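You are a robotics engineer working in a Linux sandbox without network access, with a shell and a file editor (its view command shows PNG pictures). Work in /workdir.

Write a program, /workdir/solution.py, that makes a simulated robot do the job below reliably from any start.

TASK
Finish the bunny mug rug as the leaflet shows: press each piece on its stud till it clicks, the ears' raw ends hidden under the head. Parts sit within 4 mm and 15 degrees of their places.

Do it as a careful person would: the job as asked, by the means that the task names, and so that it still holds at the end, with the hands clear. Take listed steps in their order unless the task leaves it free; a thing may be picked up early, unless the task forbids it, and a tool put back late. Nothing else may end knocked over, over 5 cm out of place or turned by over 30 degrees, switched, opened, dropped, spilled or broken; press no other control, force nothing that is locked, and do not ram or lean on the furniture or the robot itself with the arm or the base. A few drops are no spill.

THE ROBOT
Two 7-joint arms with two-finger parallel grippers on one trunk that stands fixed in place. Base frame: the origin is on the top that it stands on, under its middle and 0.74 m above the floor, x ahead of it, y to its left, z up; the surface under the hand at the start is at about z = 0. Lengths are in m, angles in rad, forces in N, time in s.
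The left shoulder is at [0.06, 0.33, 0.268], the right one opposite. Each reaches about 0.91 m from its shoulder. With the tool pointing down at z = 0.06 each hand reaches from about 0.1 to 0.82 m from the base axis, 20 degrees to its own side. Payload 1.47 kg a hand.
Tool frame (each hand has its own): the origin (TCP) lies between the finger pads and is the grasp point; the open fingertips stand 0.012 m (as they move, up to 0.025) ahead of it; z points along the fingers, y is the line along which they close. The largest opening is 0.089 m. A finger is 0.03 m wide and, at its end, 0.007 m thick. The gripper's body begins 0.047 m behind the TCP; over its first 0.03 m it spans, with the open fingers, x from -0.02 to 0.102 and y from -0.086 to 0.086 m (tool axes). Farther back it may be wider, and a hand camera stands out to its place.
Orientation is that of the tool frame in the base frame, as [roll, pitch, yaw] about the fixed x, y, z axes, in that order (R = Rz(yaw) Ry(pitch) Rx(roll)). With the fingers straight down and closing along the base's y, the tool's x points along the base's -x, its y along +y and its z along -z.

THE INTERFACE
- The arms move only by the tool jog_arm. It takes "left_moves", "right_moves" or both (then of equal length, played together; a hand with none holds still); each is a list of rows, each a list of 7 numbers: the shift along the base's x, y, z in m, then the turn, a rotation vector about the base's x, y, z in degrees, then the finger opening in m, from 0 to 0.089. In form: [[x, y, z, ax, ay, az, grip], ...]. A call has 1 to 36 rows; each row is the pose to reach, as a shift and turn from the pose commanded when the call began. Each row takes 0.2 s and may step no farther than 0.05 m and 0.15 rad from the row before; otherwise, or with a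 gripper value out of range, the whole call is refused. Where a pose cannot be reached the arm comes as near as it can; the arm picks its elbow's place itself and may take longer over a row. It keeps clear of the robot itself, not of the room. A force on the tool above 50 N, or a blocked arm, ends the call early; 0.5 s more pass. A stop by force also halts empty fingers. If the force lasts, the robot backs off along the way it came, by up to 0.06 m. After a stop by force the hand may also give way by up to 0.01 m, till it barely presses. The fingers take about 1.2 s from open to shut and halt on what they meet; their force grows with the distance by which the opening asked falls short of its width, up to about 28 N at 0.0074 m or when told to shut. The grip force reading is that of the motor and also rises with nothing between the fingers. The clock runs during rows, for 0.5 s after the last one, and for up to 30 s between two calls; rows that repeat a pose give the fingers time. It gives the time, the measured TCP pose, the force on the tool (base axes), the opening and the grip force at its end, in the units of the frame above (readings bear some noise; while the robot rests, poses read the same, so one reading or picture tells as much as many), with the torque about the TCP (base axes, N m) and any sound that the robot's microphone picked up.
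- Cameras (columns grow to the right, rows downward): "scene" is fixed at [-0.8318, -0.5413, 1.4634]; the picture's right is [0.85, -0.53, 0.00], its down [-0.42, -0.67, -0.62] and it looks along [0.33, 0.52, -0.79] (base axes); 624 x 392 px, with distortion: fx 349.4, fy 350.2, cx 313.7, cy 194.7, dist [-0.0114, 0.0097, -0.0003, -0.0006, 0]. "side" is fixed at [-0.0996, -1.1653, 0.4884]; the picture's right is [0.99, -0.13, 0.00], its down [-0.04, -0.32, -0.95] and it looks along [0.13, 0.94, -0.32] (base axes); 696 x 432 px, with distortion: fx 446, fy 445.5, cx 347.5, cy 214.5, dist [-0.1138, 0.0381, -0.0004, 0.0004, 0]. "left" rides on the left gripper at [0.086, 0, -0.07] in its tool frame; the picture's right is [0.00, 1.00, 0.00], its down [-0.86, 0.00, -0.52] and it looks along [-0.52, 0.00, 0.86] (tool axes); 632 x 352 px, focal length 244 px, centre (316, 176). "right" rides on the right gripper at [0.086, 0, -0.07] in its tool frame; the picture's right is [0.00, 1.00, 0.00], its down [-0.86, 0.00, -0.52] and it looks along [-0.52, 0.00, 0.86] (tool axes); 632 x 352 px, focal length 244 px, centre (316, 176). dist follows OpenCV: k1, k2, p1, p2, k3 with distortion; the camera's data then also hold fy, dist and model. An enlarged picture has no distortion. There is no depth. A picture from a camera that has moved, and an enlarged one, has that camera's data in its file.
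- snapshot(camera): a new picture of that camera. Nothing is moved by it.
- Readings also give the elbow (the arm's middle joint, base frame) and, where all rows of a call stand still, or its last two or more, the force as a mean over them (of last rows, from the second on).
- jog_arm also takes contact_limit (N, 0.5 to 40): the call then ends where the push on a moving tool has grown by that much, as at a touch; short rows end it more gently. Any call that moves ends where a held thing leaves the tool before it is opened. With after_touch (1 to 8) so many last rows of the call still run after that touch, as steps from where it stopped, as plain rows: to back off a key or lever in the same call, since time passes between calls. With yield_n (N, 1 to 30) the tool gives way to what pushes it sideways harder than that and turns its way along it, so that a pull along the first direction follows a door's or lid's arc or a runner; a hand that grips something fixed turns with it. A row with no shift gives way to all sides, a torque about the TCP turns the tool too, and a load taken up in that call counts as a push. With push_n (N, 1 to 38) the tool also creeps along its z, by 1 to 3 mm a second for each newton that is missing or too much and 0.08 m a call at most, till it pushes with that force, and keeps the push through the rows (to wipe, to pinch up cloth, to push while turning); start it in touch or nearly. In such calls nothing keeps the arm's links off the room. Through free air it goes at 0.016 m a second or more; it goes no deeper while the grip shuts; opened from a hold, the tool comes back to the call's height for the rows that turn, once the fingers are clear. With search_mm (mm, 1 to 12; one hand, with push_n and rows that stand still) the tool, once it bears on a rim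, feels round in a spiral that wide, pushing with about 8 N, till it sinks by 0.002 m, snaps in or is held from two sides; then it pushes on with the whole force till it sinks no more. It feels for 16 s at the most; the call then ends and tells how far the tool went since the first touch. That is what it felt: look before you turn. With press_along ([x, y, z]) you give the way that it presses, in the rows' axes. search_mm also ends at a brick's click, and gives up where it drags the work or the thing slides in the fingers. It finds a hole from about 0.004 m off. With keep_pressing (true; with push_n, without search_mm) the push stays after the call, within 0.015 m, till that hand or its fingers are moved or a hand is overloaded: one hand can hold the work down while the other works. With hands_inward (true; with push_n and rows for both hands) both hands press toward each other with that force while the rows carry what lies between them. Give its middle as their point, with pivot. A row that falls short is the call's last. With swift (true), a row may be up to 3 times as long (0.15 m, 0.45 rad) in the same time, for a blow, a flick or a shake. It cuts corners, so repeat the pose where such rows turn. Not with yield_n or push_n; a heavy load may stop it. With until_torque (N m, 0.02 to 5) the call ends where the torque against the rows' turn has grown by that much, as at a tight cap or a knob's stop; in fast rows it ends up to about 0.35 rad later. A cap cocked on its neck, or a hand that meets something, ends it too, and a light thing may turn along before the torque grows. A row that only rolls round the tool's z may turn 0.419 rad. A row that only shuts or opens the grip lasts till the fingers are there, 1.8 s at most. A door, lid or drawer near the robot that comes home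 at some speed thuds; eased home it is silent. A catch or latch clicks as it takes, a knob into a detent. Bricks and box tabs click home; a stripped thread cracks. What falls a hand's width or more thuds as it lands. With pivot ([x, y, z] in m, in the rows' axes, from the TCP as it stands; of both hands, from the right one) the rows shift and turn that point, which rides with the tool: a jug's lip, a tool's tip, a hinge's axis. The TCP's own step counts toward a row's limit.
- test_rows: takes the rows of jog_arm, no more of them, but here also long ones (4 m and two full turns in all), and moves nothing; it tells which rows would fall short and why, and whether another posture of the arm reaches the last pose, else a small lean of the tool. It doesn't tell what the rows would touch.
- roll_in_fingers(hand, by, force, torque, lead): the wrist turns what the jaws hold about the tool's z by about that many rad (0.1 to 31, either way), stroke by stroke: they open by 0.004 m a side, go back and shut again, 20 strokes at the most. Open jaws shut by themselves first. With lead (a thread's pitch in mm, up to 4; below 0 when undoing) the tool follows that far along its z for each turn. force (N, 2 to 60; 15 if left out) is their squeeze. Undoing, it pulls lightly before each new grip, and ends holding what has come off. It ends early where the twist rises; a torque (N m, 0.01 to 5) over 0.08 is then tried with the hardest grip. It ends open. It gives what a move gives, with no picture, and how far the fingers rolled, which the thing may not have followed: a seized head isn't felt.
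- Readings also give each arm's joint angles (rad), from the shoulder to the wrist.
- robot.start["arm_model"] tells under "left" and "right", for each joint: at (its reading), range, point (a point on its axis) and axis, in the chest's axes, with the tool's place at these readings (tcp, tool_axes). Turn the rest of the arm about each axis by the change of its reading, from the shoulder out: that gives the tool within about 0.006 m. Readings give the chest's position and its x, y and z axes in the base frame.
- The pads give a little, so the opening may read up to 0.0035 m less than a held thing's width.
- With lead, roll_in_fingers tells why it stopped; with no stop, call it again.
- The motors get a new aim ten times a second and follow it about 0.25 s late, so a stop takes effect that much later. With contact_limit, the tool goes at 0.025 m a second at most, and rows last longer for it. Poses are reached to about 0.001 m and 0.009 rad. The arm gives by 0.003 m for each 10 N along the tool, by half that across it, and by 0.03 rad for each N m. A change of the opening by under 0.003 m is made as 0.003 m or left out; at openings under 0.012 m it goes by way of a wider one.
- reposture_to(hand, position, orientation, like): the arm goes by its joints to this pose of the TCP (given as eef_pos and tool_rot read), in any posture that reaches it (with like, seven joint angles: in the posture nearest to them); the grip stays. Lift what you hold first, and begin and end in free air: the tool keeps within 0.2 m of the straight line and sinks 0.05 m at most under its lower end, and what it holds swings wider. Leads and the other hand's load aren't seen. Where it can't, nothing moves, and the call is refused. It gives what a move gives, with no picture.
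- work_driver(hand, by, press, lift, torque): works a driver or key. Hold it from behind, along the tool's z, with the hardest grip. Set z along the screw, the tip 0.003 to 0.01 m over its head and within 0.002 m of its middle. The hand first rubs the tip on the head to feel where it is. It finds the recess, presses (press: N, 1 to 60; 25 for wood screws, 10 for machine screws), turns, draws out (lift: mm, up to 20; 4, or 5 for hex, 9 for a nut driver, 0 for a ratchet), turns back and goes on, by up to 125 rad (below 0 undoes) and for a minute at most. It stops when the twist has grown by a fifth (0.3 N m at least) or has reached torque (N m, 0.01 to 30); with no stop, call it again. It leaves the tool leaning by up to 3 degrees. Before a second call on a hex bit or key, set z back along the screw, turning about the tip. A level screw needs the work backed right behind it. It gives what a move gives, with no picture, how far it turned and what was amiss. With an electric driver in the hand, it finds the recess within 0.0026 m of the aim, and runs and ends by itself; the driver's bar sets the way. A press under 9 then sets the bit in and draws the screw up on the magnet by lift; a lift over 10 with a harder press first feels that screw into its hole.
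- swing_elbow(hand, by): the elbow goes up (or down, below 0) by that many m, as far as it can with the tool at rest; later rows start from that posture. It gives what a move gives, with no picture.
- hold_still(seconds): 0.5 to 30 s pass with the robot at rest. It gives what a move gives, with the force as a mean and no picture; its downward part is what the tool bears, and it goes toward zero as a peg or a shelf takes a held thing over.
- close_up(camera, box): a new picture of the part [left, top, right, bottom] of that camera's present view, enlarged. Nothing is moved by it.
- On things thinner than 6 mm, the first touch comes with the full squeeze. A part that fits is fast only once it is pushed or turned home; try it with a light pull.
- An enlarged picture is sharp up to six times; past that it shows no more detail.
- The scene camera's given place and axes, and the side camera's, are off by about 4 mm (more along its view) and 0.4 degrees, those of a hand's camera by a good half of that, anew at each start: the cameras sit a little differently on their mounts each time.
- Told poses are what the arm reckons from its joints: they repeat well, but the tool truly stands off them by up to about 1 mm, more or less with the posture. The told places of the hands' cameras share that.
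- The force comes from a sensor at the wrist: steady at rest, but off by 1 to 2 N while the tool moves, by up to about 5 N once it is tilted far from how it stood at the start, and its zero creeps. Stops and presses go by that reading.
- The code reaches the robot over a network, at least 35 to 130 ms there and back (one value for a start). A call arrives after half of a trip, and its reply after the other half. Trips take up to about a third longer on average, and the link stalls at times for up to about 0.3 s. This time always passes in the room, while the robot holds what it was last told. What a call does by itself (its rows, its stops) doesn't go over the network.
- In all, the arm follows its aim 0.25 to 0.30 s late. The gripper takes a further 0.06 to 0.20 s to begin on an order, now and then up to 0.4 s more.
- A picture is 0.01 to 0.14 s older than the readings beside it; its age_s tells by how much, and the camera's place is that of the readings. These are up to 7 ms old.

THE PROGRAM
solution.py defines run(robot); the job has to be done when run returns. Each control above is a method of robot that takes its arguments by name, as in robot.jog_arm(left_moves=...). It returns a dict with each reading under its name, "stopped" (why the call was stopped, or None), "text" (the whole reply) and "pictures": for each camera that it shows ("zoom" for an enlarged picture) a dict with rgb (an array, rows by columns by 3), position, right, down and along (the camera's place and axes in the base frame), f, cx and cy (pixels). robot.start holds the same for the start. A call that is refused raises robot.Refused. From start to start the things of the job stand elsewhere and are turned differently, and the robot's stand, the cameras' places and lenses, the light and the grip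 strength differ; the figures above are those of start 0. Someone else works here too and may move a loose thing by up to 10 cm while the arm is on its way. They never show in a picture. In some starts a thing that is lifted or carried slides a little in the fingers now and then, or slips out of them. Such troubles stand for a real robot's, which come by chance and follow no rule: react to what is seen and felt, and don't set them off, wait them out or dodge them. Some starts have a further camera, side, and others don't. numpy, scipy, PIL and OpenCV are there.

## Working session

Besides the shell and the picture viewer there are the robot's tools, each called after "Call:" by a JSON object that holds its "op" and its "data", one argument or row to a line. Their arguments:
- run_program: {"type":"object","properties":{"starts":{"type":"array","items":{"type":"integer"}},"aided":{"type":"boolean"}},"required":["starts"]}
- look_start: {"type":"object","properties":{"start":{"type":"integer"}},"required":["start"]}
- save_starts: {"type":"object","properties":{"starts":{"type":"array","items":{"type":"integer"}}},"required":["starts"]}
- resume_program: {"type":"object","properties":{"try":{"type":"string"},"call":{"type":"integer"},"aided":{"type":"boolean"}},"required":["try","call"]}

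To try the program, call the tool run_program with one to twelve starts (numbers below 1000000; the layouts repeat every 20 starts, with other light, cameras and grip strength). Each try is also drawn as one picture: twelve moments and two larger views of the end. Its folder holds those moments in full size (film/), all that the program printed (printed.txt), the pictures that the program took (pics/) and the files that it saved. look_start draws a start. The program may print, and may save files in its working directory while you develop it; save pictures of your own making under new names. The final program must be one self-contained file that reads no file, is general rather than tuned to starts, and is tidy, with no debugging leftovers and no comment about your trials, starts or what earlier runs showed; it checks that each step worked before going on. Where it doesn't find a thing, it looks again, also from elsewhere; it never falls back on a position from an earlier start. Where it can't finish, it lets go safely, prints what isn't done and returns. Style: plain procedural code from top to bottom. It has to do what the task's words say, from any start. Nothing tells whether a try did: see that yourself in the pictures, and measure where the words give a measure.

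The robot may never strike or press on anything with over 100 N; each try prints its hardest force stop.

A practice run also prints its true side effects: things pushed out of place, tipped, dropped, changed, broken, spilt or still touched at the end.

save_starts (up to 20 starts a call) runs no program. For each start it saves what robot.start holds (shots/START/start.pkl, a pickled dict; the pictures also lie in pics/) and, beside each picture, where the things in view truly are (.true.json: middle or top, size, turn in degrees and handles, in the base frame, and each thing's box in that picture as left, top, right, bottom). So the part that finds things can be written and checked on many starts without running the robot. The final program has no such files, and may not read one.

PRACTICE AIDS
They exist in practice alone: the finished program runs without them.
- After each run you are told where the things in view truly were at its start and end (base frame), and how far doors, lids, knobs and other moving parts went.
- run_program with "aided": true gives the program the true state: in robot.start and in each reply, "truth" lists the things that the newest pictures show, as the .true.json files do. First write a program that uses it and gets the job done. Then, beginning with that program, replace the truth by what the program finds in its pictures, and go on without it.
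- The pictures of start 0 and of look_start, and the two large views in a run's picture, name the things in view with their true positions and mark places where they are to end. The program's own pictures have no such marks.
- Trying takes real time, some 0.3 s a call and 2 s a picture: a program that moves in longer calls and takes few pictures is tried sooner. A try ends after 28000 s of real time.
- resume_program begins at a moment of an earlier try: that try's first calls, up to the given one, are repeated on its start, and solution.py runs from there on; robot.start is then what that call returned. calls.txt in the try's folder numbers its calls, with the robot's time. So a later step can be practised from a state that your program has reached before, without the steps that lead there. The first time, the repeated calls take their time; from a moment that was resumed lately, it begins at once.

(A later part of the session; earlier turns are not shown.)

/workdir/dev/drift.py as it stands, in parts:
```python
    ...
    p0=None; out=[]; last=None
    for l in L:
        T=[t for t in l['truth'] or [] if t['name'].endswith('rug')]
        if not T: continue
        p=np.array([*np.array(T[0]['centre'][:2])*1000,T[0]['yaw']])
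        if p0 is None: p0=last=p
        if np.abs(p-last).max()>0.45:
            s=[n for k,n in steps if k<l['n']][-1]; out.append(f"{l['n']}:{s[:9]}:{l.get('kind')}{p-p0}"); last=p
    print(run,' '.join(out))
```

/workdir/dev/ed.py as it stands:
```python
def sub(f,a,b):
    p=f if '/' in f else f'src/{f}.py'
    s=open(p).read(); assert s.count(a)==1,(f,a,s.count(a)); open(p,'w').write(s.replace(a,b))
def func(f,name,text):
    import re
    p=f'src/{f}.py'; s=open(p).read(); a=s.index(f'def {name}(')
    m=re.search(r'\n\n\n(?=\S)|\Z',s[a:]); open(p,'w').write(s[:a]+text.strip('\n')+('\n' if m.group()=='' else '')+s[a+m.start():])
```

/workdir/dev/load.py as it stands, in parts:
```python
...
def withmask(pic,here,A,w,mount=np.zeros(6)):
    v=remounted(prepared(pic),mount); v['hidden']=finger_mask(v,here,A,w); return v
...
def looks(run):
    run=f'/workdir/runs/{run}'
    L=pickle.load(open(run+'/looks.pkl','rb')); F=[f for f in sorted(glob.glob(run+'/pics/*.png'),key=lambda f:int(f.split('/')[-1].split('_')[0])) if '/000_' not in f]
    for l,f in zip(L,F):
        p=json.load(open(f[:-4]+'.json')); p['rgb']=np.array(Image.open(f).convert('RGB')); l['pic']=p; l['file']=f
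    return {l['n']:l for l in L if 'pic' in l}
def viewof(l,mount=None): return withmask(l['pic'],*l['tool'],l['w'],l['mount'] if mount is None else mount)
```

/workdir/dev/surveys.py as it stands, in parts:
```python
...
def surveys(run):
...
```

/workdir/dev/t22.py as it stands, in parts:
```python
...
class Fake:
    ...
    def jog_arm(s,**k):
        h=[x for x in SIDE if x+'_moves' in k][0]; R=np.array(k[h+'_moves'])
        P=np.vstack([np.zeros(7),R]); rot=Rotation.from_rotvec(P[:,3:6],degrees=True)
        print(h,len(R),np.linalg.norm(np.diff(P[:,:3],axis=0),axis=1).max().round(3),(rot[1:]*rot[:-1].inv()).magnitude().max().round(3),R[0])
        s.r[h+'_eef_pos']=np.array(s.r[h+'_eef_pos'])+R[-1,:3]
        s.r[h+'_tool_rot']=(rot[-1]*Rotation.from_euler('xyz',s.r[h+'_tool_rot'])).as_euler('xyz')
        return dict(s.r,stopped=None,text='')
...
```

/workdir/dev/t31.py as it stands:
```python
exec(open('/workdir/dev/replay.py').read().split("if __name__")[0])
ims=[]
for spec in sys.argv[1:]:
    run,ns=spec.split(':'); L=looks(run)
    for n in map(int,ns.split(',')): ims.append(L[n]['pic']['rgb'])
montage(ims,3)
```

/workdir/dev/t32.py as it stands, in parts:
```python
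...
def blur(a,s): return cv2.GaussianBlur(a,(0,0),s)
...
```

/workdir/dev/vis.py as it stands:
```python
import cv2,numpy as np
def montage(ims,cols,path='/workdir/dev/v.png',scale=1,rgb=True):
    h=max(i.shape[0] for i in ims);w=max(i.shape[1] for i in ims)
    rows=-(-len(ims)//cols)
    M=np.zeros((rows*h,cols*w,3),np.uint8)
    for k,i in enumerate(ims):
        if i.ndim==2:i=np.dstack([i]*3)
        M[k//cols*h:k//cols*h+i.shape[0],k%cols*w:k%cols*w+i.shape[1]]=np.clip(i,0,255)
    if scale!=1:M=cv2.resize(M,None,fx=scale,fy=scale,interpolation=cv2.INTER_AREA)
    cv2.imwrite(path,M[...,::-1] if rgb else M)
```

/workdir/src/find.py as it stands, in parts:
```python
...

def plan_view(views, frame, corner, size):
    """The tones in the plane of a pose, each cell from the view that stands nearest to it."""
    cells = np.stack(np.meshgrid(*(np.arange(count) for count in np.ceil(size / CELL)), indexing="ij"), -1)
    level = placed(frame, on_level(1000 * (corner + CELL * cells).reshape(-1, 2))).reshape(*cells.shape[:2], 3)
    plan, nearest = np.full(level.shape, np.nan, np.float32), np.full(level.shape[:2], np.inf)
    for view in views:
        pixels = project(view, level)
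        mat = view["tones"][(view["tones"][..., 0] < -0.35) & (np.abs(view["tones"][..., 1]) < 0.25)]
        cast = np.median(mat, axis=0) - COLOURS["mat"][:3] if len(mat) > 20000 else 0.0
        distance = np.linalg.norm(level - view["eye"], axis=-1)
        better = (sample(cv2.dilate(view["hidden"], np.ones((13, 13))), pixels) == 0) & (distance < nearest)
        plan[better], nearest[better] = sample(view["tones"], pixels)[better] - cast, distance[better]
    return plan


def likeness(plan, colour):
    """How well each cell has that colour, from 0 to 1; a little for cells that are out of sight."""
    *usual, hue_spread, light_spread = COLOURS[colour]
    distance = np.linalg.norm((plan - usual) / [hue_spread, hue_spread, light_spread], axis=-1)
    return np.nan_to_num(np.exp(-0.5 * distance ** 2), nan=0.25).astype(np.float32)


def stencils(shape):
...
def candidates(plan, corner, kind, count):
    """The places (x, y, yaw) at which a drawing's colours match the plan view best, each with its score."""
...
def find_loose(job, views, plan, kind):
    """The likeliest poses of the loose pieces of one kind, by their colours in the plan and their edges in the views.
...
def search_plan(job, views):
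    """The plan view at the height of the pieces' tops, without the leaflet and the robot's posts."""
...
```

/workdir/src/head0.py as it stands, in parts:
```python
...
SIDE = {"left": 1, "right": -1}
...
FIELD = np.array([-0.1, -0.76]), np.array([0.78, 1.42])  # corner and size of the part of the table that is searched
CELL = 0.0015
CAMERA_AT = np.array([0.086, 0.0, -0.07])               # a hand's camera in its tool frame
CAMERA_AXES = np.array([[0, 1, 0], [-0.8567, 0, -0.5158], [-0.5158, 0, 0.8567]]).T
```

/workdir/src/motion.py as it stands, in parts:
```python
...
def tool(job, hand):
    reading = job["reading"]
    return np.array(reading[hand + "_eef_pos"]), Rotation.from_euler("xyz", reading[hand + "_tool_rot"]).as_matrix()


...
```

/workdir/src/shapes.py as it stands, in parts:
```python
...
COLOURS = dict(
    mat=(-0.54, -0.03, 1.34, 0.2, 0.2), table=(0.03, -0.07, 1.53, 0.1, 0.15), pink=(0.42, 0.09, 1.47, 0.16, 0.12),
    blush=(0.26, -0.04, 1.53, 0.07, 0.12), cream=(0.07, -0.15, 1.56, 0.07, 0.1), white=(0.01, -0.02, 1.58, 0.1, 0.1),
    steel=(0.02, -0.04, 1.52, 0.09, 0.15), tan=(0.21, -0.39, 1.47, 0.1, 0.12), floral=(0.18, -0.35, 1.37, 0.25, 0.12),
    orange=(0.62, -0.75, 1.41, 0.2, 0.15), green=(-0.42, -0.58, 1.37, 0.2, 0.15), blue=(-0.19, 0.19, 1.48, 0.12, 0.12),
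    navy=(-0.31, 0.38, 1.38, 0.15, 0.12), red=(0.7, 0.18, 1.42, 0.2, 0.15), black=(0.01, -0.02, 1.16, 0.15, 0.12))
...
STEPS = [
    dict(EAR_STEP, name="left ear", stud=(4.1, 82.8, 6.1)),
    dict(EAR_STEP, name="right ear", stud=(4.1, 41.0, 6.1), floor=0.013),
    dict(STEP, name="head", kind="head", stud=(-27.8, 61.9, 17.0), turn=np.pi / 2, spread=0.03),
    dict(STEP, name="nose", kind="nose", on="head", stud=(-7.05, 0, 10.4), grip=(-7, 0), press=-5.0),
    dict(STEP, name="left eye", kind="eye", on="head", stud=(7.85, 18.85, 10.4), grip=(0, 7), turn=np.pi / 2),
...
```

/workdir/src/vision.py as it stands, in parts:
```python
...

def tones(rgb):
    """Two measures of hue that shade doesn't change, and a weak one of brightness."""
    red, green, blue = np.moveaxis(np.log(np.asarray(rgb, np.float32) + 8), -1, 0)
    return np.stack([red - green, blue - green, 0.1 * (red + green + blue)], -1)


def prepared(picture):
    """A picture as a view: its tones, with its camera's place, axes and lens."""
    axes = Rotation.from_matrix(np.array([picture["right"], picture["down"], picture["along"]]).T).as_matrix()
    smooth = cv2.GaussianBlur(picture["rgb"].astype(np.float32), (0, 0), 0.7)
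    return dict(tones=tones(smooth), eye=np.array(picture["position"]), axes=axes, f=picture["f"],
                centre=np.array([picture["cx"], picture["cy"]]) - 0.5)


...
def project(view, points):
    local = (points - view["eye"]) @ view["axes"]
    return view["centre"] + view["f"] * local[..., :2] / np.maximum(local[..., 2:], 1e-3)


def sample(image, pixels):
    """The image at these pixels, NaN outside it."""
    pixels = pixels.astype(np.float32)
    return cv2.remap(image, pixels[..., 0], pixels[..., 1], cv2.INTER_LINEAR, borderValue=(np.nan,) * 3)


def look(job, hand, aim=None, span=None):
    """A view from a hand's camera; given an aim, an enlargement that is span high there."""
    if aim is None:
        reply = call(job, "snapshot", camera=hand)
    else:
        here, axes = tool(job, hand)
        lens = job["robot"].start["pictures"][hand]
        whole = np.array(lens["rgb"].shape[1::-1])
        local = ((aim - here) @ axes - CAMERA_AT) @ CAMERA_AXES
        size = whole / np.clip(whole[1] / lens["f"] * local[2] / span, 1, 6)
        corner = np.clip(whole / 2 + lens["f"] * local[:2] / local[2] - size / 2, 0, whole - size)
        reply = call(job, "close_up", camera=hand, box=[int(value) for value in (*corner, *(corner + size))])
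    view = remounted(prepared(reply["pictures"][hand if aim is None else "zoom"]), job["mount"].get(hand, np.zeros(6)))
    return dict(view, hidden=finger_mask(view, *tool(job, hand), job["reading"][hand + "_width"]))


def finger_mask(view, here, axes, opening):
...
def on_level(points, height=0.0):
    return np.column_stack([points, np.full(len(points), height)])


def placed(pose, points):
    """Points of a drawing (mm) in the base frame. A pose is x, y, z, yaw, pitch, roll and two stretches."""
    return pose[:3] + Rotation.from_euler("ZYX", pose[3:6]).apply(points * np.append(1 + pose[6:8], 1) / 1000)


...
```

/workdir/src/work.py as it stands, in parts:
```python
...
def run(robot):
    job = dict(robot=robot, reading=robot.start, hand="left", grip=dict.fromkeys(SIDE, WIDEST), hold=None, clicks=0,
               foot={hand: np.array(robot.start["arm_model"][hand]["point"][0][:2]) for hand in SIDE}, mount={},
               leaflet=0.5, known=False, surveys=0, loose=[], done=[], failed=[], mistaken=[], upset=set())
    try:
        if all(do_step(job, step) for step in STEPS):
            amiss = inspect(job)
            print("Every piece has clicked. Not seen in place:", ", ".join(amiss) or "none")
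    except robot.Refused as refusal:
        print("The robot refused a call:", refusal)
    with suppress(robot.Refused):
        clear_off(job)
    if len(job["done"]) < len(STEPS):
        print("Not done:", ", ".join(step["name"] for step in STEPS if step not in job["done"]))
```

Call:
{"op": "save_starts", "data": {
  "starts": [240,241,242,243,244,245,246,247,248,249,250,251,252,253,254,255,256,257,258,259]
}}

```text
shots/240: start.pkl, pics/000_scene.true.json, pics/000_right.true.json, pics/000_left.true.json, pics/000_side.true.json
shots/241: start.pkl, pics/000_scene.true.json, pics/000_right.true.json, pics/000_left.true.json, pics/000_side.true.json
shots/242: start.pkl, pics/000_scene.true.json, pics/000_right.true.json, pics/000_left.true.json, pics/000_side.true.json
shots/243: start.pkl, pics/000_scene.true.json, pics/000_right.true.json, pics/000_left.true.json, pics/000_side.true.json
shots/244: start.pkl, pics/000_scene.true.json, pics/000_right.true.json, pics/000_left.true.json, pics/000_side.true.json
shots/245: start.pkl, pics/000_scene.true.json, pics/000_right.true.json, pics/000_left.true.json, pics/000_side.true.json
shots/246: start.pkl, pics/000_scene.true.json, pics/000_right.true.json, pics/000_left.true.json, pics/000_side.true.json
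shots/247: start.pkl, pics/000_scene.true.json, pics/000_right.true.json, pics/000_left.true.json, pics/000_side.true.json
shots/248: start.pkl, pics/000_scene.true.json, pics/000_right.true.json, pics/000_left.true.json, pics/000_side.true.json
shots/249: start.pkl, pics/000_scene.true.json, pics/000_right.true.json, pics/000_left.true.json, pics/000_side.true.json
shots/250: start.pkl, pics/000_scene.true.json, pics/000_right.true.json, pics/000_left.true.json, pics/000_side.true.json
shots/251: start.pkl, pics/000_scene.true.json, pics/000_right.true.json, pics/000_left.true.json, pics/000_side.true.json
shots/252: start.pkl, pics/000_scene.true.json, pics/000_right.true.json, pics/000_left.true.json, pics/000_side.true.json
shots/253: start.pkl, pics/000_scene.true.json, pics/000_right.true.json, pics/000_left.true.json, pics/000_side.true.json
shots/254: start.pkl, pics/000_scene.true.json, pics/000_right.true.json, pics/000_left.true.json, pics/000_side.true.json
shots/255: start.pkl, pics/000_scene.true.json, pics/000_right.true.json, pics/000_left.true.json, pics/000_side.true.json
shots/256: start.pkl, pics/000_scene.true.json, pics/000_right.true.json, pics/000_left.true.json, pics/000_side.true.json
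shots/257: start.pkl, pics/000_scene.true.json, pics/000_right.true.json, pics/000_left.true.json, pics/000_side.true.json
shots/258: start.pkl, pics/000_scene.true.json, pics/000_right.true.json, pics/000_left.true.json, pics/000_side.true.json
shots/259: start.pkl, pics/000_scene.true.json, pics/000_right.true.json, pics/000_left.true.json, pics/000_side.true.json
```

```bash
cd /workdir && cat > dev/t50.py <<'EOF'
exec(open('/workdir/dev/load.py').read())
import os
R=[]
for s in sorted(map(int,os.listdir('/workdir/shots'))):
    st=pickle.load(open(f'/workdir/shots/{s}/start.pkl','rb'))
    for hand in SIDE:
        p=st['pictures'][hand]; t=prepared(p)['tones']; m=(t[...,0]<-0.3)&(np.abs(t[...,1])<0.3)
        g=cv2.cvtColor(p['rgb'],cv2.COLOR_RGB2GRAY).astype(np.float32)
        if m.sum()>2000: R.append((s,hand=='right',*(np.median(t[m],axis=0)-COLOURS['mat'][:3]),(p['rgb'].max(-1)>252).mean(),np.median(np.abs(g-cv2.blur(g,(3,3)))[m])))
R=np.array(R); print(len(R)); print(np.percentile(R[:,2:],[0,2,10,50,90,98,100],axis=0).round(3))
np.set_printoptions(precision=3)
for k in (2,3,4,6): o=np.argsort(R[:,k]); print(k,[(int(r[0]),'lr'[int(r[1])],round(float(r[k]),2)) for r in R[np.r_[o[:5],o[-7:]]]])
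EOF
python3 dev/t50.py
```

```text
160
[[-0.06 -0.07 -0.09  0.    0.56]
 [-0.06 -0.06 -0.06  0.    0.67]
 [-0.04 -0.04 -0.04  0.    0.78]
 [-0.01  0.   -0.    0.    1.06]
 [ 0.03  0.04  0.04  0.    1.56]
 [ 0.06  0.06  0.07  0.01  1.78]
 [ 0.08  0.07  0.09  0.07  2.11]]
2 [(233, 'l', -0.06), (14, 'l', -0.06), (241, 'l', -0.06), (206, 'r', -0.06), (229, 'r', -0.06), (247, 'l', 0.05), (253, 'l', 0.05), (9, 'r', 0.06), (2, 'l', 0.06), (200, 'l', 0.07), (11, 'r', 0.07), (11, 'l', 0.08)]
3 [(11, 'r', -0.06), (2, 'l', -0.06), (204, 'r', -0.06), (244, 'r', -0.06), (244, 'l', -0.05), (256, 'r', 0.06), (257, 'r', 0.06), (233, 'r', 0.06), (224, 'r', 0.06), (14, 'l', 0.07), (6, 'l', 0.07), (233, 'l', 0.07)]
4 [(215, 'r', -0.09), (229, 'l', -0.08), (4, 'l', -0.07), (227, 'r', -0.06), (246, 'r', -0.06), (214, 'l', 0.06), (210, 'l', 0.06), (217, 'l', 0.06), (208, 'r', 0.07), (247, 'l', 0.08), (208, 'l', 0.09), (13, 'l', 0.09)]
6 [(4, 'l', 0.56), (250, 'l', 0.56), (254, 'r', 0.56), (2, 'r', 0.67), (229, 'l', 0.67), (239, 'r', 1.67), (204, 'l', 1.78), (234, 'r', 1.78), (212, 'l', 1.78), (17, 'r', 1.78), (209, 'l', 1.78), (236, 'r', 2.11)]
```

```bash
cd /workdir && cat > /tmp/a.py <<'EOF'
exec(open('/workdir/dev/load.py').read())
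for run in ('031_start106','031_start103'):
  for hand in SIDE:
    out=[]
    for n,l in looks(run).items():
      if l['hand']!=hand: continue
      t=viewof(l)['tones']; m=(t[...,0]<-0.35)&(np.abs(t[...,1])<0.25)
      if m.sum()>20000: out.append(f"{n}:{int(100*(np.median(t[m][:,2])-1.34))}/{int(l['pic']['rgb'].mean())}")
    print(run,hand,' '.join(out[:70]))
EOF
python3 /tmp/a.py; python3 dev/t31.py 031_start106:8,9,12,13,223,227
```

```text
031_start106 left 9:10/174 10:12/189 14:14/187 15:14/202 46:12/165 50:13/171 54:14/171 59:10/151 64:11/137 68:10/127 74:10/131 75:10/130 77:10/128 78:10/129 84:10/134 85:10/142 171:12/183 172:14/181 176:13/186 177:13/170 180:11/218 181:11/205 185:9/146 189:13/180 190:11/183 194:14/195 195:14/207 227:12/146 231:11/126 236:10/153 237:11/136 239:12/155 240:12/138 247:12/163 248:12/154 427:14/186 428:12/170 432:14/186 433:10/157 436:12/216 437:13/200 468:10/169 469:14/192 473:13/175 474:11/188 482:11/159 486:7/114 492:13/136 504:10/134 508:13/129 514:11/157 515:13/136 517:14/161 518:13/126 525:12/161 526:13/159 538:13/179 555:17/175 559:8/129 565:10/150 566:10/146 577:8/145 581:6/119 586:11/132 587:14/135 596:8/147 600:8/129 605:9/125 606:15/139 608:10/129
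031_start106 right 27:1/137 28:3/119 32:0/151 33:-1/127 101:2/112 104:2/116 107:1/113 111:1/113 114:-1/99 118:-1/95 123:1/95 124:1/95 126:3/102 127:-1/85 133:0/91 134:0/97 147:0/129 151:-2/100 152:1/135 155:0/132 156:-1/137 208:1/132 209:1/111 213:1/154 214:-1/119 265:-2/111 269:-2/75 275:1/106 278:1/105 286:2/119 300:6/112 304:6/92 310:3/97 313:3/95 321:3/105 335:3/92 339:6/84 345:4/110 348:2/102 356:2/107 367:-3/86 371:2/90 377:5/126 378:4/110 380:2/107 381:2/92 388:5/128 389:3/117 407:2/115 408:0/128 411:0/136 412:0/145 449:2/139 450:3/116 454:0/147 455:-1/129
031_start103 left 8:0/117 9:0/128 13:2/130 14:0/142 258:0/131 259:-1/110 263:0/144 264:1/121 441:1/112 444:1/103 447:0/109 451:-3/89 454:-6/78 470:-5/78 474:-8/61 479:0/106 480:0/99 489:1/99 493:-3/76 498:0/110 499:1/99 501:0/101 502:0/94 508:1/113 509:1/109 523:-1/110 524:-5/94 525:-3/105 526:0/98 530:0/99 531:3/124 532:-6/96 533:1/110
031_start103 right 26:0/135 27:-1/102 31:-1/131 32:-1/113 41:-1/104 45:1/113 49:-2/100 54:-1/103 57:-2/81 61:-6/70 66:-4/75 67:-2/82 69:-4/75 70:-3/77 77:-4/80 78:-5/79 91:-4/80 95:-6/76 100:-4/75 101:-2/80 103:-2/81 104:-4/73 111:-6/73 112:-3/85 126:3/136 130:0/107 136:0/104 137:0/92 139:0/99 140:0/89 147:0/107 148:1/105 162:1/93 166:-1/72 172:0/95 173:1/103 175:1/101 176:2/106 183:0/102 195:1/82 199:2/66 205:1/89 208:2/90 216:3/103 228:-4/85 237:-2/98 238:-1/122 242:-1/110 243:1/145 276:-4/74 280:-2/70 286:2/103 289:2/103 298:0/115 302:-1/91 308:1/89 309:2/90 319:-1/88 323:-1/75 328:-2/97 329:1/95 331:0/96 332:0/80 339:0/108 340:0/102 353:-3/102 369:-1/96 373:-5/70 379:0/105 380:1/97Traceback (most recent call last):
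  File "/workdir/dev/t31.py", line 5, in <module>
    for n in map(int,ns.split(',')): ims.append(L[n]['pic']['rgb'])
                                                ~^^^
KeyError: 8
```

```bash
cd /workdir && rm -rf src_old7 && cp -r src src_old7 && cat > /tmp/e4.py <<'EOF'
exec(open('dev/ed.py').read())
func('vision','tones','''
def tones(rgb):
    """Two measures of hue that shade doesn't change, and a weak one of brightness."""
    return np.log(np.asarray(rgb, np.float32) + 8) @ TONES.T


def as_shown(colour, cast):
    """A colour's tones in a camera with that cast, whose brightest channels may be burnt out."""
    logs = (np.float32(COLOURS[colour][:3]) + cast) @ np.linalg.inv(TONES).T
    return np.minimum(logs, np.log(np.float32(255 + 8))) @ TONES.T
''')
sub('vision','''    return dict(view, hidden=finger_mask(view, *tool(job, hand), job["reading"][hand + "_width"]))
''','''    mat = view["tones"][(view["tones"][..., 0] < -0.35) & (np.abs(view["tones"][..., 1]) < 0.25)]
    if len(mat) > 20000:
        job["cast"][hand] = np.median(mat, axis=0) - COLOURS["mat"][:3]
    hidden = finger_mask(view, *tool(job, hand), job["reading"][hand + "_width"])
    return dict(view, hidden=hidden, cast=job["cast"].get(hand, np.zeros(3)))
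''')
sub('vision','''    """A view from a hand's camera; given an aim, an enlargement that is span high there."""''','''    """A view from a hand's camera, its colour cast told by the mat; given an aim, an enlargement span high there."""''')
sub('head0','''CAMERA_AT = ''','''TONES = np.float32([[1, -1, 0], [0, -1, 1], [0.1, 0.1, 0.1]])
CAMERA_AT = ''')
func('find','plan_view','''
def plan_view(views, frame, corner, size):
    """The tones in the plane of a pose and their cast, each cell from the view that stands nearest to it."""
    cells = np.stack(np.meshgrid(*(np.arange(count) for count in np.ceil(size / CELL)), indexing="ij"), -1)
    level = placed(frame, on_level(1000 * (corner + CELL * cells).reshape(-1, 2))).reshape(*cells.shape[:2], 3)
    plan, nearest = np.full((*cells.shape[:2], 6), np.nan, np.float32), np.full(cells.shape[:2], np.inf)
    for view in views:
        pixels = project(view, level)
        distance = np.linalg.norm(level - view["eye"], axis=-1)
        better = (sample(cv2.dilate(view["hidden"], np.ones((13, 13))), pixels) == 0) & (distance < nearest)
        plan[better, :3], plan[better, 3:] = sample(view["tones"], pixels)[better], view["cast"]
        nearest[better] = distance[better]
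    return plan
''')
func('find','likeness','''
def likeness(plan, colour):
    """How well each cell has that colour, from 0 to 1; a little for cells that are out of sight."""
    hue_spread, light_spread = COLOURS[colour][3:]
    gap = (plan[..., :3] - as_shown(colour, plan[..., 3:])) / [hue_spread, hue_spread, light_spread]
    return np.nan_to_num(np.exp(-0.5 * (gap ** 2).sum(-1)), nan=0.25).astype(np.float32)
''')
sub('work','''mount={},
               leaflet=0.5,''','''mount={},
               cast={}, leaflet=0.5,''')
sub('dev/load.py','''    return {l['n']:l for l in L if 'pic' in l}''','''    cast={}
    for l in L:
        if 'pic' in l:
            t=tones(cv2.GaussianBlur(l['pic']['rgb'].astype(np.float32),(0,0),0.7)); mat=t[(t[...,0]<-0.35)&(np.abs(t[...,1])<0.25)]
            if len(mat)>20000: cast[l['hand']]=np.median(mat,axis=0)-COLOURS['mat'][:3]
            l['cast']=cast.get(l['hand'],np.zeros(3))
    return {l['n']:l for l in L if 'pic' in l}''')
sub('dev/load.py','''def viewof(l,mount=None): return withmask(l['pic'],*l['tool'],l['w'],l['mount'] if mount is None else mount)''','''def viewof(l,mount=None): return dict(withmask(l['pic'],*l['tool'],l['w'],l['mount'] if mount is None else mount),cast=l['cast'])''')
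EOF
python3 /tmp/e4.py; cat > dev/t51.py <<'EOF'
# survey ranking, old against new
exec(open('/workdir/dev/surveys.py').read())
import os
from multiprocessing import Pool
O={}
for f in ('head0','motion','shapes','vision','find','plan','work'): exec(open(f'/workdir/{sys.argv[2]}/{f}.py').read(),O)
def one(run):
    out=[]
    for s in surveys(run):
        job=s['job']; job['foot']={'left':np.array([0.06,0.33]),'right':np.array([0.06,-0.33])}
        line=''
        for tag,G in(('old',O),('new',globals())):
            plan=G['search_plan'](job,s['views']); bad=[]; sc=[]
            (rs,rp),=G['candidates'](plan,FIELD[0],'rug',1)
            for kind in sorted({st['kind'] for st in STEPS if st not in job['done']}):
                T=[np.array(t['centre'][:2]) for t in s['truth'] if t['name'].endswith(kind)]
                for p in G['find_loose'](job,s['views'],plan,kind):
                    if min([np.hypot(*(t-p[:2])) for t in T]+[1])>0.015: bad.append(kind)
            line+=f" {tag} rug{rs:.2f}/{np.hypot(*(rp[:2]-job['rug'][:2]))*1000:.0f} {bad}"
        out.append(f"{run[-8:]} {s['n']}{line}")
    return out
runs=[r for r in sorted(os.listdir('/workdir/runs')) if any(r.startswith(p) for p in sys.argv[1].split(','))]
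with Pool(2) as P:
    for o in P.imap(one,runs): print('\n'.join(o),flush=True)
EOF
time OMP_NUM_THREADS=1 python3 dev/t51.py 031,027 src_old7
```

```text
7_start1 35 old rug0.75/1 [] new rug0.75/1 []
7_start1 96 old rug0.73/1 [] new rug0.73/1 []
_start13 37 old rug0.75/2 [] new rug0.76/2 []
_start18 36 old rug0.80/1 [] new rug0.80/1 []
start102 36 old rug0.77/1 [] new rug0.77/1 []
start102 376 old rug0.55/1 [] new rug0.55/1 []
start103 37 old rug0.72/2 [] new rug0.72/2 []
start103 268 old rug0.57/1 [] new rug0.57/1 []
start104 36 old rug0.78/1 [] new rug0.78/1 []
start104 399 old rug0.52/1 [] new rug0.52/1 []
start105 36 old rug0.79/1 [] new rug0.79/1 []
start105 455 old rug0.51/0 [] new rug0.51/0 []
Still running in the background as job /tmp/bash_jobs.1000/908ab1173e26 (pid 8177).
```

```bash
cd /workdir && tail -n +13 /tmp/bash_jobs.1000/908ab1173e26/stdout; cat /tmp/bash_jobs.1000/908ab1173e26/stderr; cat > /tmp/a.py <<'EOF'
exec(open('/workdir/dev/surveys.py').read())
import cProfile,pstats
s=surveys('031_start106')[0]; job=s['job']; job['foot']={'left':np.array([0.06,0.33]),'right':np.array([0.06,-0.33])}
def go():
    plan=search_plan(job,s['views'])
    candidates(plan,FIELD[0],'rug',1)
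    for kind in sorted({st['kind'] for st in STEPS}): find_loose(job,s['views'],plan,kind)
cProfile.run('go()','/tmp/p'); pstats.Stats('/tmp/p').sort_stats('cumtime').print_stats(14)
EOF
python3 /tmp/a.py | tail -22 | cut -c1-130
```

```text
start106 38 old rug0.62/0 ['head', 'paw'] new rug0.77/0 []
start106 181 old rug0.46/1 ['head'] new rug0.68/1 []
start106 219 old rug0.56/1 ['paw'] new rug0.71/1 []
start106 437 old rug0.53/1 ['paw'] new rug0.52/2 []
start106 479 old rug0.58/0 [] new rug0.52/2 []
start107 36 old rug0.74/0 [] new rug0.74/0 []
start107 262 old rug0.59/1 [] new rug0.59/1 []
start108 36 old rug0.81/1 [] new rug0.81/1 []
start109 37 old rug0.75/1 [] new rug0.75/1 []
start109 94 old rug0.76/1 [] new rug0.76/1 []

real	11m32.096s
user	21m33.331s
sys	0m1.627s
         3764196 function calls (3759620 primitive calls) in 34.749 seconds

   Ordered by: cumulative time
   List reduced from 377 to 14 due to restriction <14>

   ncalls  tottime  percall  cumtime  percall filename:lineno(function)
        1    0.000    0.000   34.749   34.749 {built-in method builtins.exec}
        1    0.000    0.000   34.749   34.749 <string>:1(<module>)
        1    0.000    0.000   34.749   34.749 /tmp/a.py:4(go)
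        8    0.632    0.079   30.640    3.830 <string>:48(candidates)
     1952   28.064    0.014   28.064    0.014 {filter2D}
        7    0.006    0.001   25.615    3.659 <string>:180(find_loose)
      117    0.005    0.000    3.661    0.031 <string>:152(fit)
```

```bash
cd /workdir && cat > /tmp/a.py <<'EOF'
exec(open('/workdir/dev/surveys.py').read())
S=surveys('031_start106')
for s in S[3:]:
    job=s['job']; job['foot']={'left':np.array([0.06,0.33]),'right':np.array([0.06,-0.33])}
    plan=search_plan(job,s['views'])
    print([t['centre'] for t in s['truth'] if 'paw' in t['name']])
    for sc,p in candidates(plan,FIELD[0],'paw',12): print(round(sc,2),p[:2]*1000,end='; ')
    print(); print([p[:2]*1000 for p in find_loose(job,s['views'],plan,'paw')])
    c=np.round((np.array([.371,.376])-FIELD[0])/CELL).astype(int)
    P=plan[c[0]-14:c[0]+15,c[1]-14:c[1]+15]
    print(P[14,14],P[14,6],P[6,14], as_shown('cream',P[14,14,3:]),as_shown('pink',P[14,14,3:]))
    ims=[255*likeness(P,k) for k in('cream','pink','mat','table')]
    montage([cv2.resize(i,None,fx=8,fy=8,interpolation=0) for i in ims],4,path=f'/tmp/v{s["n"]}.png')
EOF
python3 /tmp/a.py
```

```text
[[0.371, 0.376, 0.008], [0.312, 0.133, 0.015]]
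0.66 [372.5 377. ]; 0.53 [303.5 132.5]; 0.44 [ 225.5 -529. ]; 0.43 [-47.5 231.5]; 0.42 [411.5 -38.5]; 0.42 [ 410. -100.]; 0.42 [ 330.5 -665.5]; 0.42 [390.5 -62.5]; 0.4 [ 36.5 -64. ]; 0.4 [387.5 -28. ]; 0.4 [  2. -73.]; 0.4 [ 251.  -614.5]; 
[array([371.21, 378.08])]
[0.18 0.06 1.63 0.03 0.   0.13] [-0.   -0.04  1.67  0.03  0.    0.13] [ 0.   -0.04  1.67  0.03  0.    0.13] [ 0.   -0.07  1.66] [0.42 0.09 1.6 ]
[[0.371, 0.376, 0.008], [0.312, 0.133, 0.015]]
0.69 [372.5 375.5]; 0.56 [312.5 134. ]; 0.47 [351.5  86. ]; 0.42 [ 225.5 -529. ]; 0.42 [ 330.5 -665.5]; 0.41 [ 252.5 -613. ]; 0.41 [-19.  71.]; 0.41 [18.5 71. ]; 0.4 [ 65. -34.]; 0.4 [ 326.  -410.5]; 0.4 [465.5 639.5]; 0.4 [ 297.5 -428.5]; 
[array([370.77, 374.63])]
[0.28 0.06 1.61 0.03 0.   0.11] [ 0.   -0.13  1.66  0.03  0.    0.11] [ 0.   -0.13  1.66  0.03  0.    0.11] [ 0.   -0.13  1.66] [0.45 0.09 1.58]
```

```bash
cd /workdir && for r in runs/02[3-9]* runs/03*; do grep -v "  see \| seat " $r/log.txt | sed 's/  */ /g; s/\[ /[/g' | python3 -c "
import sys,re
L=sys.stdin.read().splitlines()
for i,l in enumerate(L):
    if 'lower left' in l and ' grasp ' in L[i-1] and float(re.search(r'\[([^\]]*)\]',l).group(1).split()[2])>12: print('$r'[5:],L[i-1],'|',l)
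"; done | cut -c1-150; grep -c . /dev/null; cat runs/02[3-9]*/log.txt runs/03*/log.txt | grep " grasp " | python3 -c "
import sys,re,numpy as np
r=np.array([float(re.search(r' r(0\.\d+)',l).group(1)) for l in sys.stdin]); print(np.histogram(r,[0,.16,.18,.2,.22,.25,1]))"
```

```text
025_start16 1064 grasp right SHIFT r0.428 wrist14 lean0.35 W29.8 | 1067 lower left [0.4 0.9 14.1] F[1.5 -0.7 0.2] w39.8 g0.4
025_start16 1073 grasp right SHIFT r0.427 wrist28 lean0.35 W30.5 | 1076 lower left [-0.4 0.8 15.1] F[1. -0.9 0.3] w40.6 g0.0
025_start16 1082 grasp right SHIFT r0.427 wrist43 lean0.35 W31.7 | 1085 lower left [0.3 0.7 14.7] F[1.5 -1.5 1.7] w41.7 g0.4
025_start16 1098 grasp left SHIFT r0.314 wrist138 lean0.35 W29.8 | 1101 lower left [0.7 -0.2 13.9] F[0.1 0.6 2.1] w40.2 g0.0
025_start16 1109 grasp left SHIFT r0.314 wrist154 lean0.35 W30.5 | 1112 lower left [0.3 -0.2 15. ] F[-1.2 1. 1.9] w41.3 g0.7
025_start16 1120 grasp left SHIFT r0.315 wrist124 lean0.35 W30.5 | 1123 lower left [1.2 -0.3 13.9] F[-1.2 0.7 1.2] w40.2 g0.0
025_start16 1173 grasp right SHIFT r0.429 wrist-2 lean0.35 W30.5 | 1176 lower left [0.6 0.1 13.7] F[1.8 -1.2 0.4] w41.0 g0.5
025_start16 1190 grasp right SHIFT r0.427 wrist57 lean0.35 W32.9 | 1193 lower left [0.1 0.4 14.2] F[2. -0.6 0.7] w42.9 g0.2
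025_start18 898 grasp left fits r0.306 wrist-44 lean-0.00 W13.4 | 901 lower left [0.6 0.3 25.4] F[0.1 -0.2 0.2] w23.2 g0.1
025_start18 909 grasp left fits r0.306 wrist17 lean-0.00 W13.4 | 911 lower left [0.7 -0. 34.8] F[0.2 0.3 0.9] w23.2 g0.1
025_start18 916 grasp left fits r0.300 wrist-14 lean-0.00 W13.4 | 919 lower left [0.3 0.6 29.6] F[-0.1 0.4 1.1] w23.2 g0.2
025_start18 927 grasp left fits r0.303 wrist47 lean-0.00 W13.4 | 929 lower left [0.4 0.2 35.1] F[0.3 0.2 0.1] w22.8 g0.1
026_start17 381 grasp right fits r0.201 wrist-56 lean-0.00 W29.8 | 384 lower left [-0.4 -0.4 29. ] F[-0.1 -0.2 0.5] w40.0 g0.2
029_start2 2025 grasp right SHIFT r0.376 wrist42 lean0.35 W22.2 | 2028 lower left [0.6 -0.3 19.5] F[-0.2 0.2 3.9] w31.8 g0.0
029_start2 2038 grasp left SHIFT r0.444 wrist-30 lean-0.00 W22.2 | 2041 lower left [-0.1 0. 17.8] F[-0.4 -0.2 0.7] w31.5 g0.0
029_start5 1413 grasp right SHIFT r0.538 wrist82 lean0.35 W47.4 | 1416 lower left [0.7 0. 17.6] F[1.7 -1.1 2.6] w57.6 g0.4
031_start105 154 grasp left SHIFT r0.163 wrist-101 lean0.35 W59.2 | 157 lower left [0.6 0.7 31.3] F[-0.1 -0.4 -0.2] w68.8 g0.2
031_start105 405 grasp right fits r0.201 wrist14 lean-0.00 W24.9 | 408 lower left [-0.2 0.5 29.1] F[0.1 -0.5 -0.2] w35.3 g0.0
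0
(array([ 10,  11,  29,  34,  46, 805]), array([0.  , 0.16, 0.18, 0.2 , 0.22, 0.25, 1.  ]))
```

```bash
cd /workdir && cat > /tmp/probe.py <<'EOF'
def run(robot):
    r=robot.start
    print(r['text'][:900])
    g=r['right_width']
    rows=[[0,0,-0.004*k,0,0,0,0.035] for k in range(1,9)]
    print(robot.test_rows(right_moves=rows)['text'])
    r=robot.jog_arm(right_moves=rows,contact_limit=4); print(r['text'][:1100])
    r=robot.jog_arm(right_moves=rows[:6],contact_limit=4); print(r['text'][:700])
    print(robot.start.get('arm_model',{}).get('right',{}).get('range'))
EOF
cp /tmp/probe.py solution.py; python3 -c "
import pickle;print(pickle.load(open('shots/205/start.pkl','rb'))['arm_model']['right']['range'])"
```

```text
[[-3.05433, 3.05433], [-2.02458, 2.05949], [-3.05433, 3.05433], [-0.05236, 3.15905], [-3.05433, 3.05433], [-1.65806, 3.10669], [-3.05433, 3.05433]]
```

Call:
{"op": "resume_program", "data": {
  "try": "031_start105",
  "call": 406,
  "aided": true
}}

```text
start 105: the program ran to its end; ended at 648 s after 3 calls; force stops 0; side effects: none; picture: runs/035_start105/film.png
truly, at the start (base frame, m): padded floral ear middle [0.402, 0.404, 0.008], turned -86.0 degrees; padded floral ear middle [0.37, -0.19, 0.008], turned -145.0 degrees; felt paw middle [0.252, 0.154, 0.008], turned -88.0 degrees; felt paw middle [0.238, -0.079, 0.008], turned -153.0 degrees; dotted bow middle [0.513, 0.292, 0.008], turned 152.0 degrees; felt carrot middle [0.204, -0.283, 0.008], turned -56.0 degrees; felt bunny head middle [0.206, 0.254, 0.01], turned 49.0 degrees; button eye middle [0.254, -0.336, 0.008], turned 46.0 degrees; button eye middle [0.355, -0.325, 0.008], turned 90.0 degrees; button nose middle [0.52, -0.32, 0.008], turned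 -178.0 degrees; bunny mug rug middle [0.387, 0.02, 0.014], turned -90.0 degrees; leaflet middle [0.677, 0.02, 0.133], turned -90.0 degrees; teal class mat middle [0.382, 0.02, 0.002], turned -90.0 degrees
truly, at the end (base frame, m): padded floral ear middle [0.439, 0.064, 0.015], turned -90.0 degrees; padded floral ear middle [0.439, 0.106, 0.015], turned -90.0 degrees; felt paw middle [0.31, 0.131, 0.015], turned -89.0 degrees; felt paw middle [0.31, 0.039, 0.015], turned -90.0 degrees; dotted bow middle [0.513, 0.292, 0.008], turned 152.0 degrees; felt carrot middle [0.24, -0.269, 0.008], turned -55.0 degrees; felt bunny head middle [0.358, 0.085, 0.028], turned -89.0 degrees; button eye middle [0.366, 0.066, 0.036], turned 46.0 degrees; button eye middle [0.366, 0.104, 0.036], turned -180.0 degrees; button nose middle [0.351, 0.085, 0.036], turned 92.0 degrees; red fabric middle [0.314, -0.523, 0.021], its own corners [[0.376, -0.575, 0.014], [0.322, -0.429, 0.003], [0.314, -0.565, 0.045], [0.292, -0.682, 0.001]], 20% lying open; teal class mat middle [0.382, 0.02, 0.002], turned -90.0 degrees; bunny mug rug middle [0.386, 0.023, 0.014], turned -90.0 degrees
2, 0.334, 0.5619]
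right_eef_pos: [0.2494, -0.2613, 0.0657]
right_tool_rot: [3.14, 0.0, 0.6]
right_wrist_force: [-0.1, -0.3, -0.1]
right_ft_torque: [0.05, -0.01, 0.01]
right_width: 0.0353
right_gripper_force: 0.1
right_joint angles: [0.171, -0.749, 0.293, 3.156, 0.295, 0.735, -0.433]
right_elbow: [-0.1029, -0.343, 0.517]
right joints allow a turn about the tool's z of: [0.524, -3.491]
chest position: [-0.0, 0.0001, 0.2681]
chest axes: [[1.0, 0.0, 0.0], [0.0, 1.0, 0.0], [0.0, 0.0, 1.0]]
head pan, tilt: [0.106, 1.075]
right hand would fall short: row 3, 4, 5, 6, 7, 8 (row 3: the arm would meet the robot's body; short by 0.006 m and 0.0 rad; another posture of the arm reaches the last pose)
time_s: 647.4
left_eef_pos: [0.0898, 0.7481, 0.2503]
left_tool_rot: [-3.133, -0.002, 1.504]
left_wrist_force: [-0.7, -0.4, -0.5]
left_ft_torque: [0.04, -0.1, 0.0]
left_width: 0.03
left_gripper_force: 0.0
left_joint angles: [-0.728, -0.244, -0.707, 2.169, -0.182, 1.164, 0.155]
left_elbow: [0.0132, 0.334, 0.5619]
right_eef_pos: [0.2488, -0.2612, 0.06]
right_tool_rot: [3.14, -0.002, 0.6]
right_wrist_force: [0.1, -0.4, -0.3]
right_ft_torque: [0.06, 0.01, 0.01]
right_width: 0.0353
right_gripper_force: 0.0
right_joint angles: [0.101, -0.735, 0.417, 3.157, 0.422, 0.719, -0.508]
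right_elbow: [-0.1021, -0.3251, 0.5179]
right hand out of reach, approached as far as the arm can: row 3 (row 3: the arm would meet the robot's body; short by 0.006 m and 0.0 rad)
right joints allow a turn about the tool's z of: [0.0, -2.618]
chest position: [-0.0, 0.0001, 0.2681]
chest axes: [[1.0, 0.0, 0.0], [0.0, 1.0, 0.0], [0.0, 0.0, 1.0]]
head pan, tilt: [0.106, 1.075]
time_s: 648.2
left_eef_pos: [0.0898, 0.7481, 0.2503]
left_tool_rot: [-3.133, -0.002, 1.504]
left_wrist_force: [-0.5, -0.5, -0.6]
left_ft_torque: [0.05, -0.07, 0.0]
left_width: 0.03
left_gripper_force: 0.1
left_joint angles: [-0.728, -0.244, -0.707, 2.169, -0.182, 1.164, 0.155]
left_elbow: [0.0132, 0.334, 0.5619]
right_eef_pos: [0.2488, -0.2612, 0.06]
right_tool_rot: [3.14, -0.002, 0.6]
right_wrist_force: [0.1, -0.4, -0.3]
right_ft_torque: [0.07, 0.02, 0.01]
right_width: 0.0353
right_gripper_force: 0.0
right_joint angles: [0.101, -0.737, 0.415, 3.157, 0.421, 0.719, -0.508]
right_elbow: [-0.1019, -0.325, 0.5171]
right hand out of reach, approached as far as the arm can: row 1 (row 1: the arm w
[[-3.05433, 3.05433], [-2.02458, 2.05949], [-3.05433, 3.05433], [-0.05236, 3.15905], [-3.05433, 3.05433], [-1.65806, 3.10669], [-3.05433, 3.05433]]
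```

```bash
cd /workdir && for r in runs/02[3-9]* runs/031*; do grep -v "  see \| seat " $r/log.txt | sed 's/  */ /g; s/\[ /[/g' | python3 -c "
import sys,re,math
L=sys.stdin.read().splitlines()
for i,l in enumerate(L):
    if 'lower left' in l and ' grasp ' in L[i-1]:
        g=L[i-1]; r=float(re.search(r' r(0\.\d+)',g).group(1)); w=float(re.search(r'wrist(-?\d+)',g).group(1)); n=float(re.search(r'lean(-?[\d.]+)',g).group(1))
        a=math.radians(w); e=math.hypot(r-0.25*math.sin(n)*math.cos(a),0.25*math.sin(n)*math.sin(a))
        if e<0.225: print(f'{e:.3f}',r,w,n,g.split()[2][0],g.split()[-1],re.search(r'\[([^\]]*)\]',l).group(1).split()[2])
"; done | sort | column -c 200
```

```text
bash: column: command not found
```

```bash
cd /workdir && for r in runs/02[3-9]* runs/031*; do grep -v "  see \| seat " $r/log.txt | sed 's/  */ /g; s/\[ /[/g' | python3 -c "
import sys,re,math
L=sys.stdin.read().splitlines()
for i,l in enumerate(L):
    if 'lower left' in l and ' grasp ' in L[i-1]:
        g=L[i-1]; r=float(re.search(r' r(0\.\d+)',g).group(1)); w=float(re.search(r'wrist(-?\d+)',g).group(1)); n=float(re.search(r'lean(-?[\d.]+)',g).group(1))
        a=math.radians(w); e=math.hypot(r-0.25*math.sin(n)*math.cos(a),0.25*math.sin(n)*math.sin(a))
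        if e<0.222: print(f'{e:.3f}',r,w,n,g.split()[2][0],re.search(r'\[([^\]]*)\]',l).group(1).split()[2],end=' |\n')
"; done | sort | paste - - - -; python3 -c "
import pickle,numpy as np;m=pickle.load(open('shots/205/start.pkl','rb'))['arm_model']['right'];print(np.round(m['point'],3),np.round(m['axis'],2),m['tcp'],m['at'])"
```

```text
0.187 0.187 11.0 -0.0 r 0.2 |	0.188 0.188 80.0 -0.0 r 0.1 |	0.189 0.189 -41.0 -0.0 l -0.2 |	0.189 0.189 13.0 -0.0 r -0.3 |
0.190 0.19 67.0 -0.0 l 0.6 |	0.191 0.191 6.0 -0.0 r 0.5 |	0.192 0.192 5.0 -0.0 r 0.8 |	0.192 0.192 7.0 -0.0 r 0.4 |
0.193 0.193 4.0 -0.0 r -0.1 |	0.193 0.193 62.0 -0.0 l -0.8 |	0.193 0.193 99.0 -0.0 r 0.5 |	0.194 0.194 -119.0 -0.0 l -0.2 |
0.194 0.194 -120.0 -0.0 l -0.6 |	0.194 0.194 35.0 -0.0 r 0.4 |	0.194 0.194 63.0 -0.0 l -0.1 |	0.194 0.194 7.0 -0.0 r 0.1 |
0.194 0.194 94.0 -0.0 r 0.6 |	0.194 0.194 99.0 -0.0 r -0.2 |	0.195 0.195 91.0 -0.0 r -0. |	0.195 0.195 91.0 -0.0 r 0.2 |
0.196 0.196 28.0 -0.0 l -0.4 |	0.196 0.196 28.0 -0.0 l 0.5 |	0.196 0.196 6.0 -0.0 r -0.5 |	0.198 0.163 -101.0 0.35 l 31.3 |
0.198 0.198 -34.0 -0.0 r -0.3 |	0.198 0.198 -35.0 -0.0 r 0.2 |	0.198 0.198 98.0 -0.0 r 0.2 |	0.199 0.199 19.0 -0.0 r 0.4 |
0.200 0.2 16.0 -0.0 r 0. |	0.200 0.2 96.0 -0.0 r 0.8 |	0.201 0.165 -102.0 0.35 l -0.3 |	0.201 0.201 -56.0 -0.0 r 29. |
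0.201 0.201 14.0 -0.0 r 29.1 |	0.202 0.202 116.0 -0.0 r -0.6 |	0.202 0.202 117.0 -0.0 r -0.4 |	0.202 0.202 98.0 -0.0 l 0.3 |
0.204 0.204 98.0 -0.0 l 0.1 |	0.205 0.205 -101.0 -0.0 l 0. |	0.205 0.205 -102.0 -0.0 r -0.1 |	0.205 0.205 -97.0 -0.0 r -0.3 |
0.206 0.206 -107.0 -0.0 r 0.3 |	0.206 0.206 -6.0 -0.0 r -0.2 |	0.206 0.206 -93.0 -0.0 r -0.2 |	0.207 0.174 -100.0 0.35 r 0.1 |
0.207 0.207 -93.0 -0.0 r 0.2 |	0.208 0.208 -41.0 -0.0 r -0.4 |	0.209 0.209 -96.0 -0.0 l -0.3 |	0.209 0.209 66.0 -0.0 l 0.1 |
0.210 0.21 -74.0 -0.0 r 0.5 |	0.211 0.211 -74.0 -0.0 r 0.2 |	0.211 0.211 1.0 -0.0 r -0.4 |	0.212 0.212 -1.0 -0.0 r -0.1 |
0.213 0.213 -38.0 -0.0 r 0.5 |	0.214 0.162 -116.0 0.35 l -0.1 |	0.214 0.214 -113.0 -0.0 r 0.8 |	0.214 0.214 71.0 -0.0 l -0.5 |
0.215 0.215 -37.0 -0.0 r 0.4 |	0.215 0.215 79.0 -0.0 r 0.6 |	0.216 0.216 28.0 -0.0 r -0.3 |	0.217 0.178 -60.0 -0.26 r 0.2 |
0.217 0.217 27.0 -0.0 r -0.6 |	0.218 0.151 -62.0 -0.42 r -0.2 |	0.218 0.218 119.0 -0.0 r -0.2 |	0.220 0.158 17.0 -0.26 r -0.1 |
0.221 0.221 -109.0 -0.0 r -0.5 |	0.222 0.12 2.0 -0.42 r -0.5 |		
[[ 0.06  -0.33   0.   ]
 [ 0.06  -0.33   0.   ]
 [ 0.09  -0.319  0.291]
 [ 0.131 -0.286  0.286]
 [ 0.403 -0.07   0.235]
 [ 0.403 -0.07   0.235]
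 [ 0.463 -0.023  0.138]] [[ 0.    0.    1.  ]
 [-0.35  0.94  0.  ]
 [ 0.1   0.04  0.99]
 [-0.62  0.79  0.03]
 [ 0.73  0.59 -0.36]
 [-0.63  0.78  0.  ]
 [ 0.    0.   -1.  ]] [0.4628, -0.0224, -0.0118] [0.35954, 0.11048, 0.30788, 1.83347, -0.03543, 1.20166, -2.46266]
```

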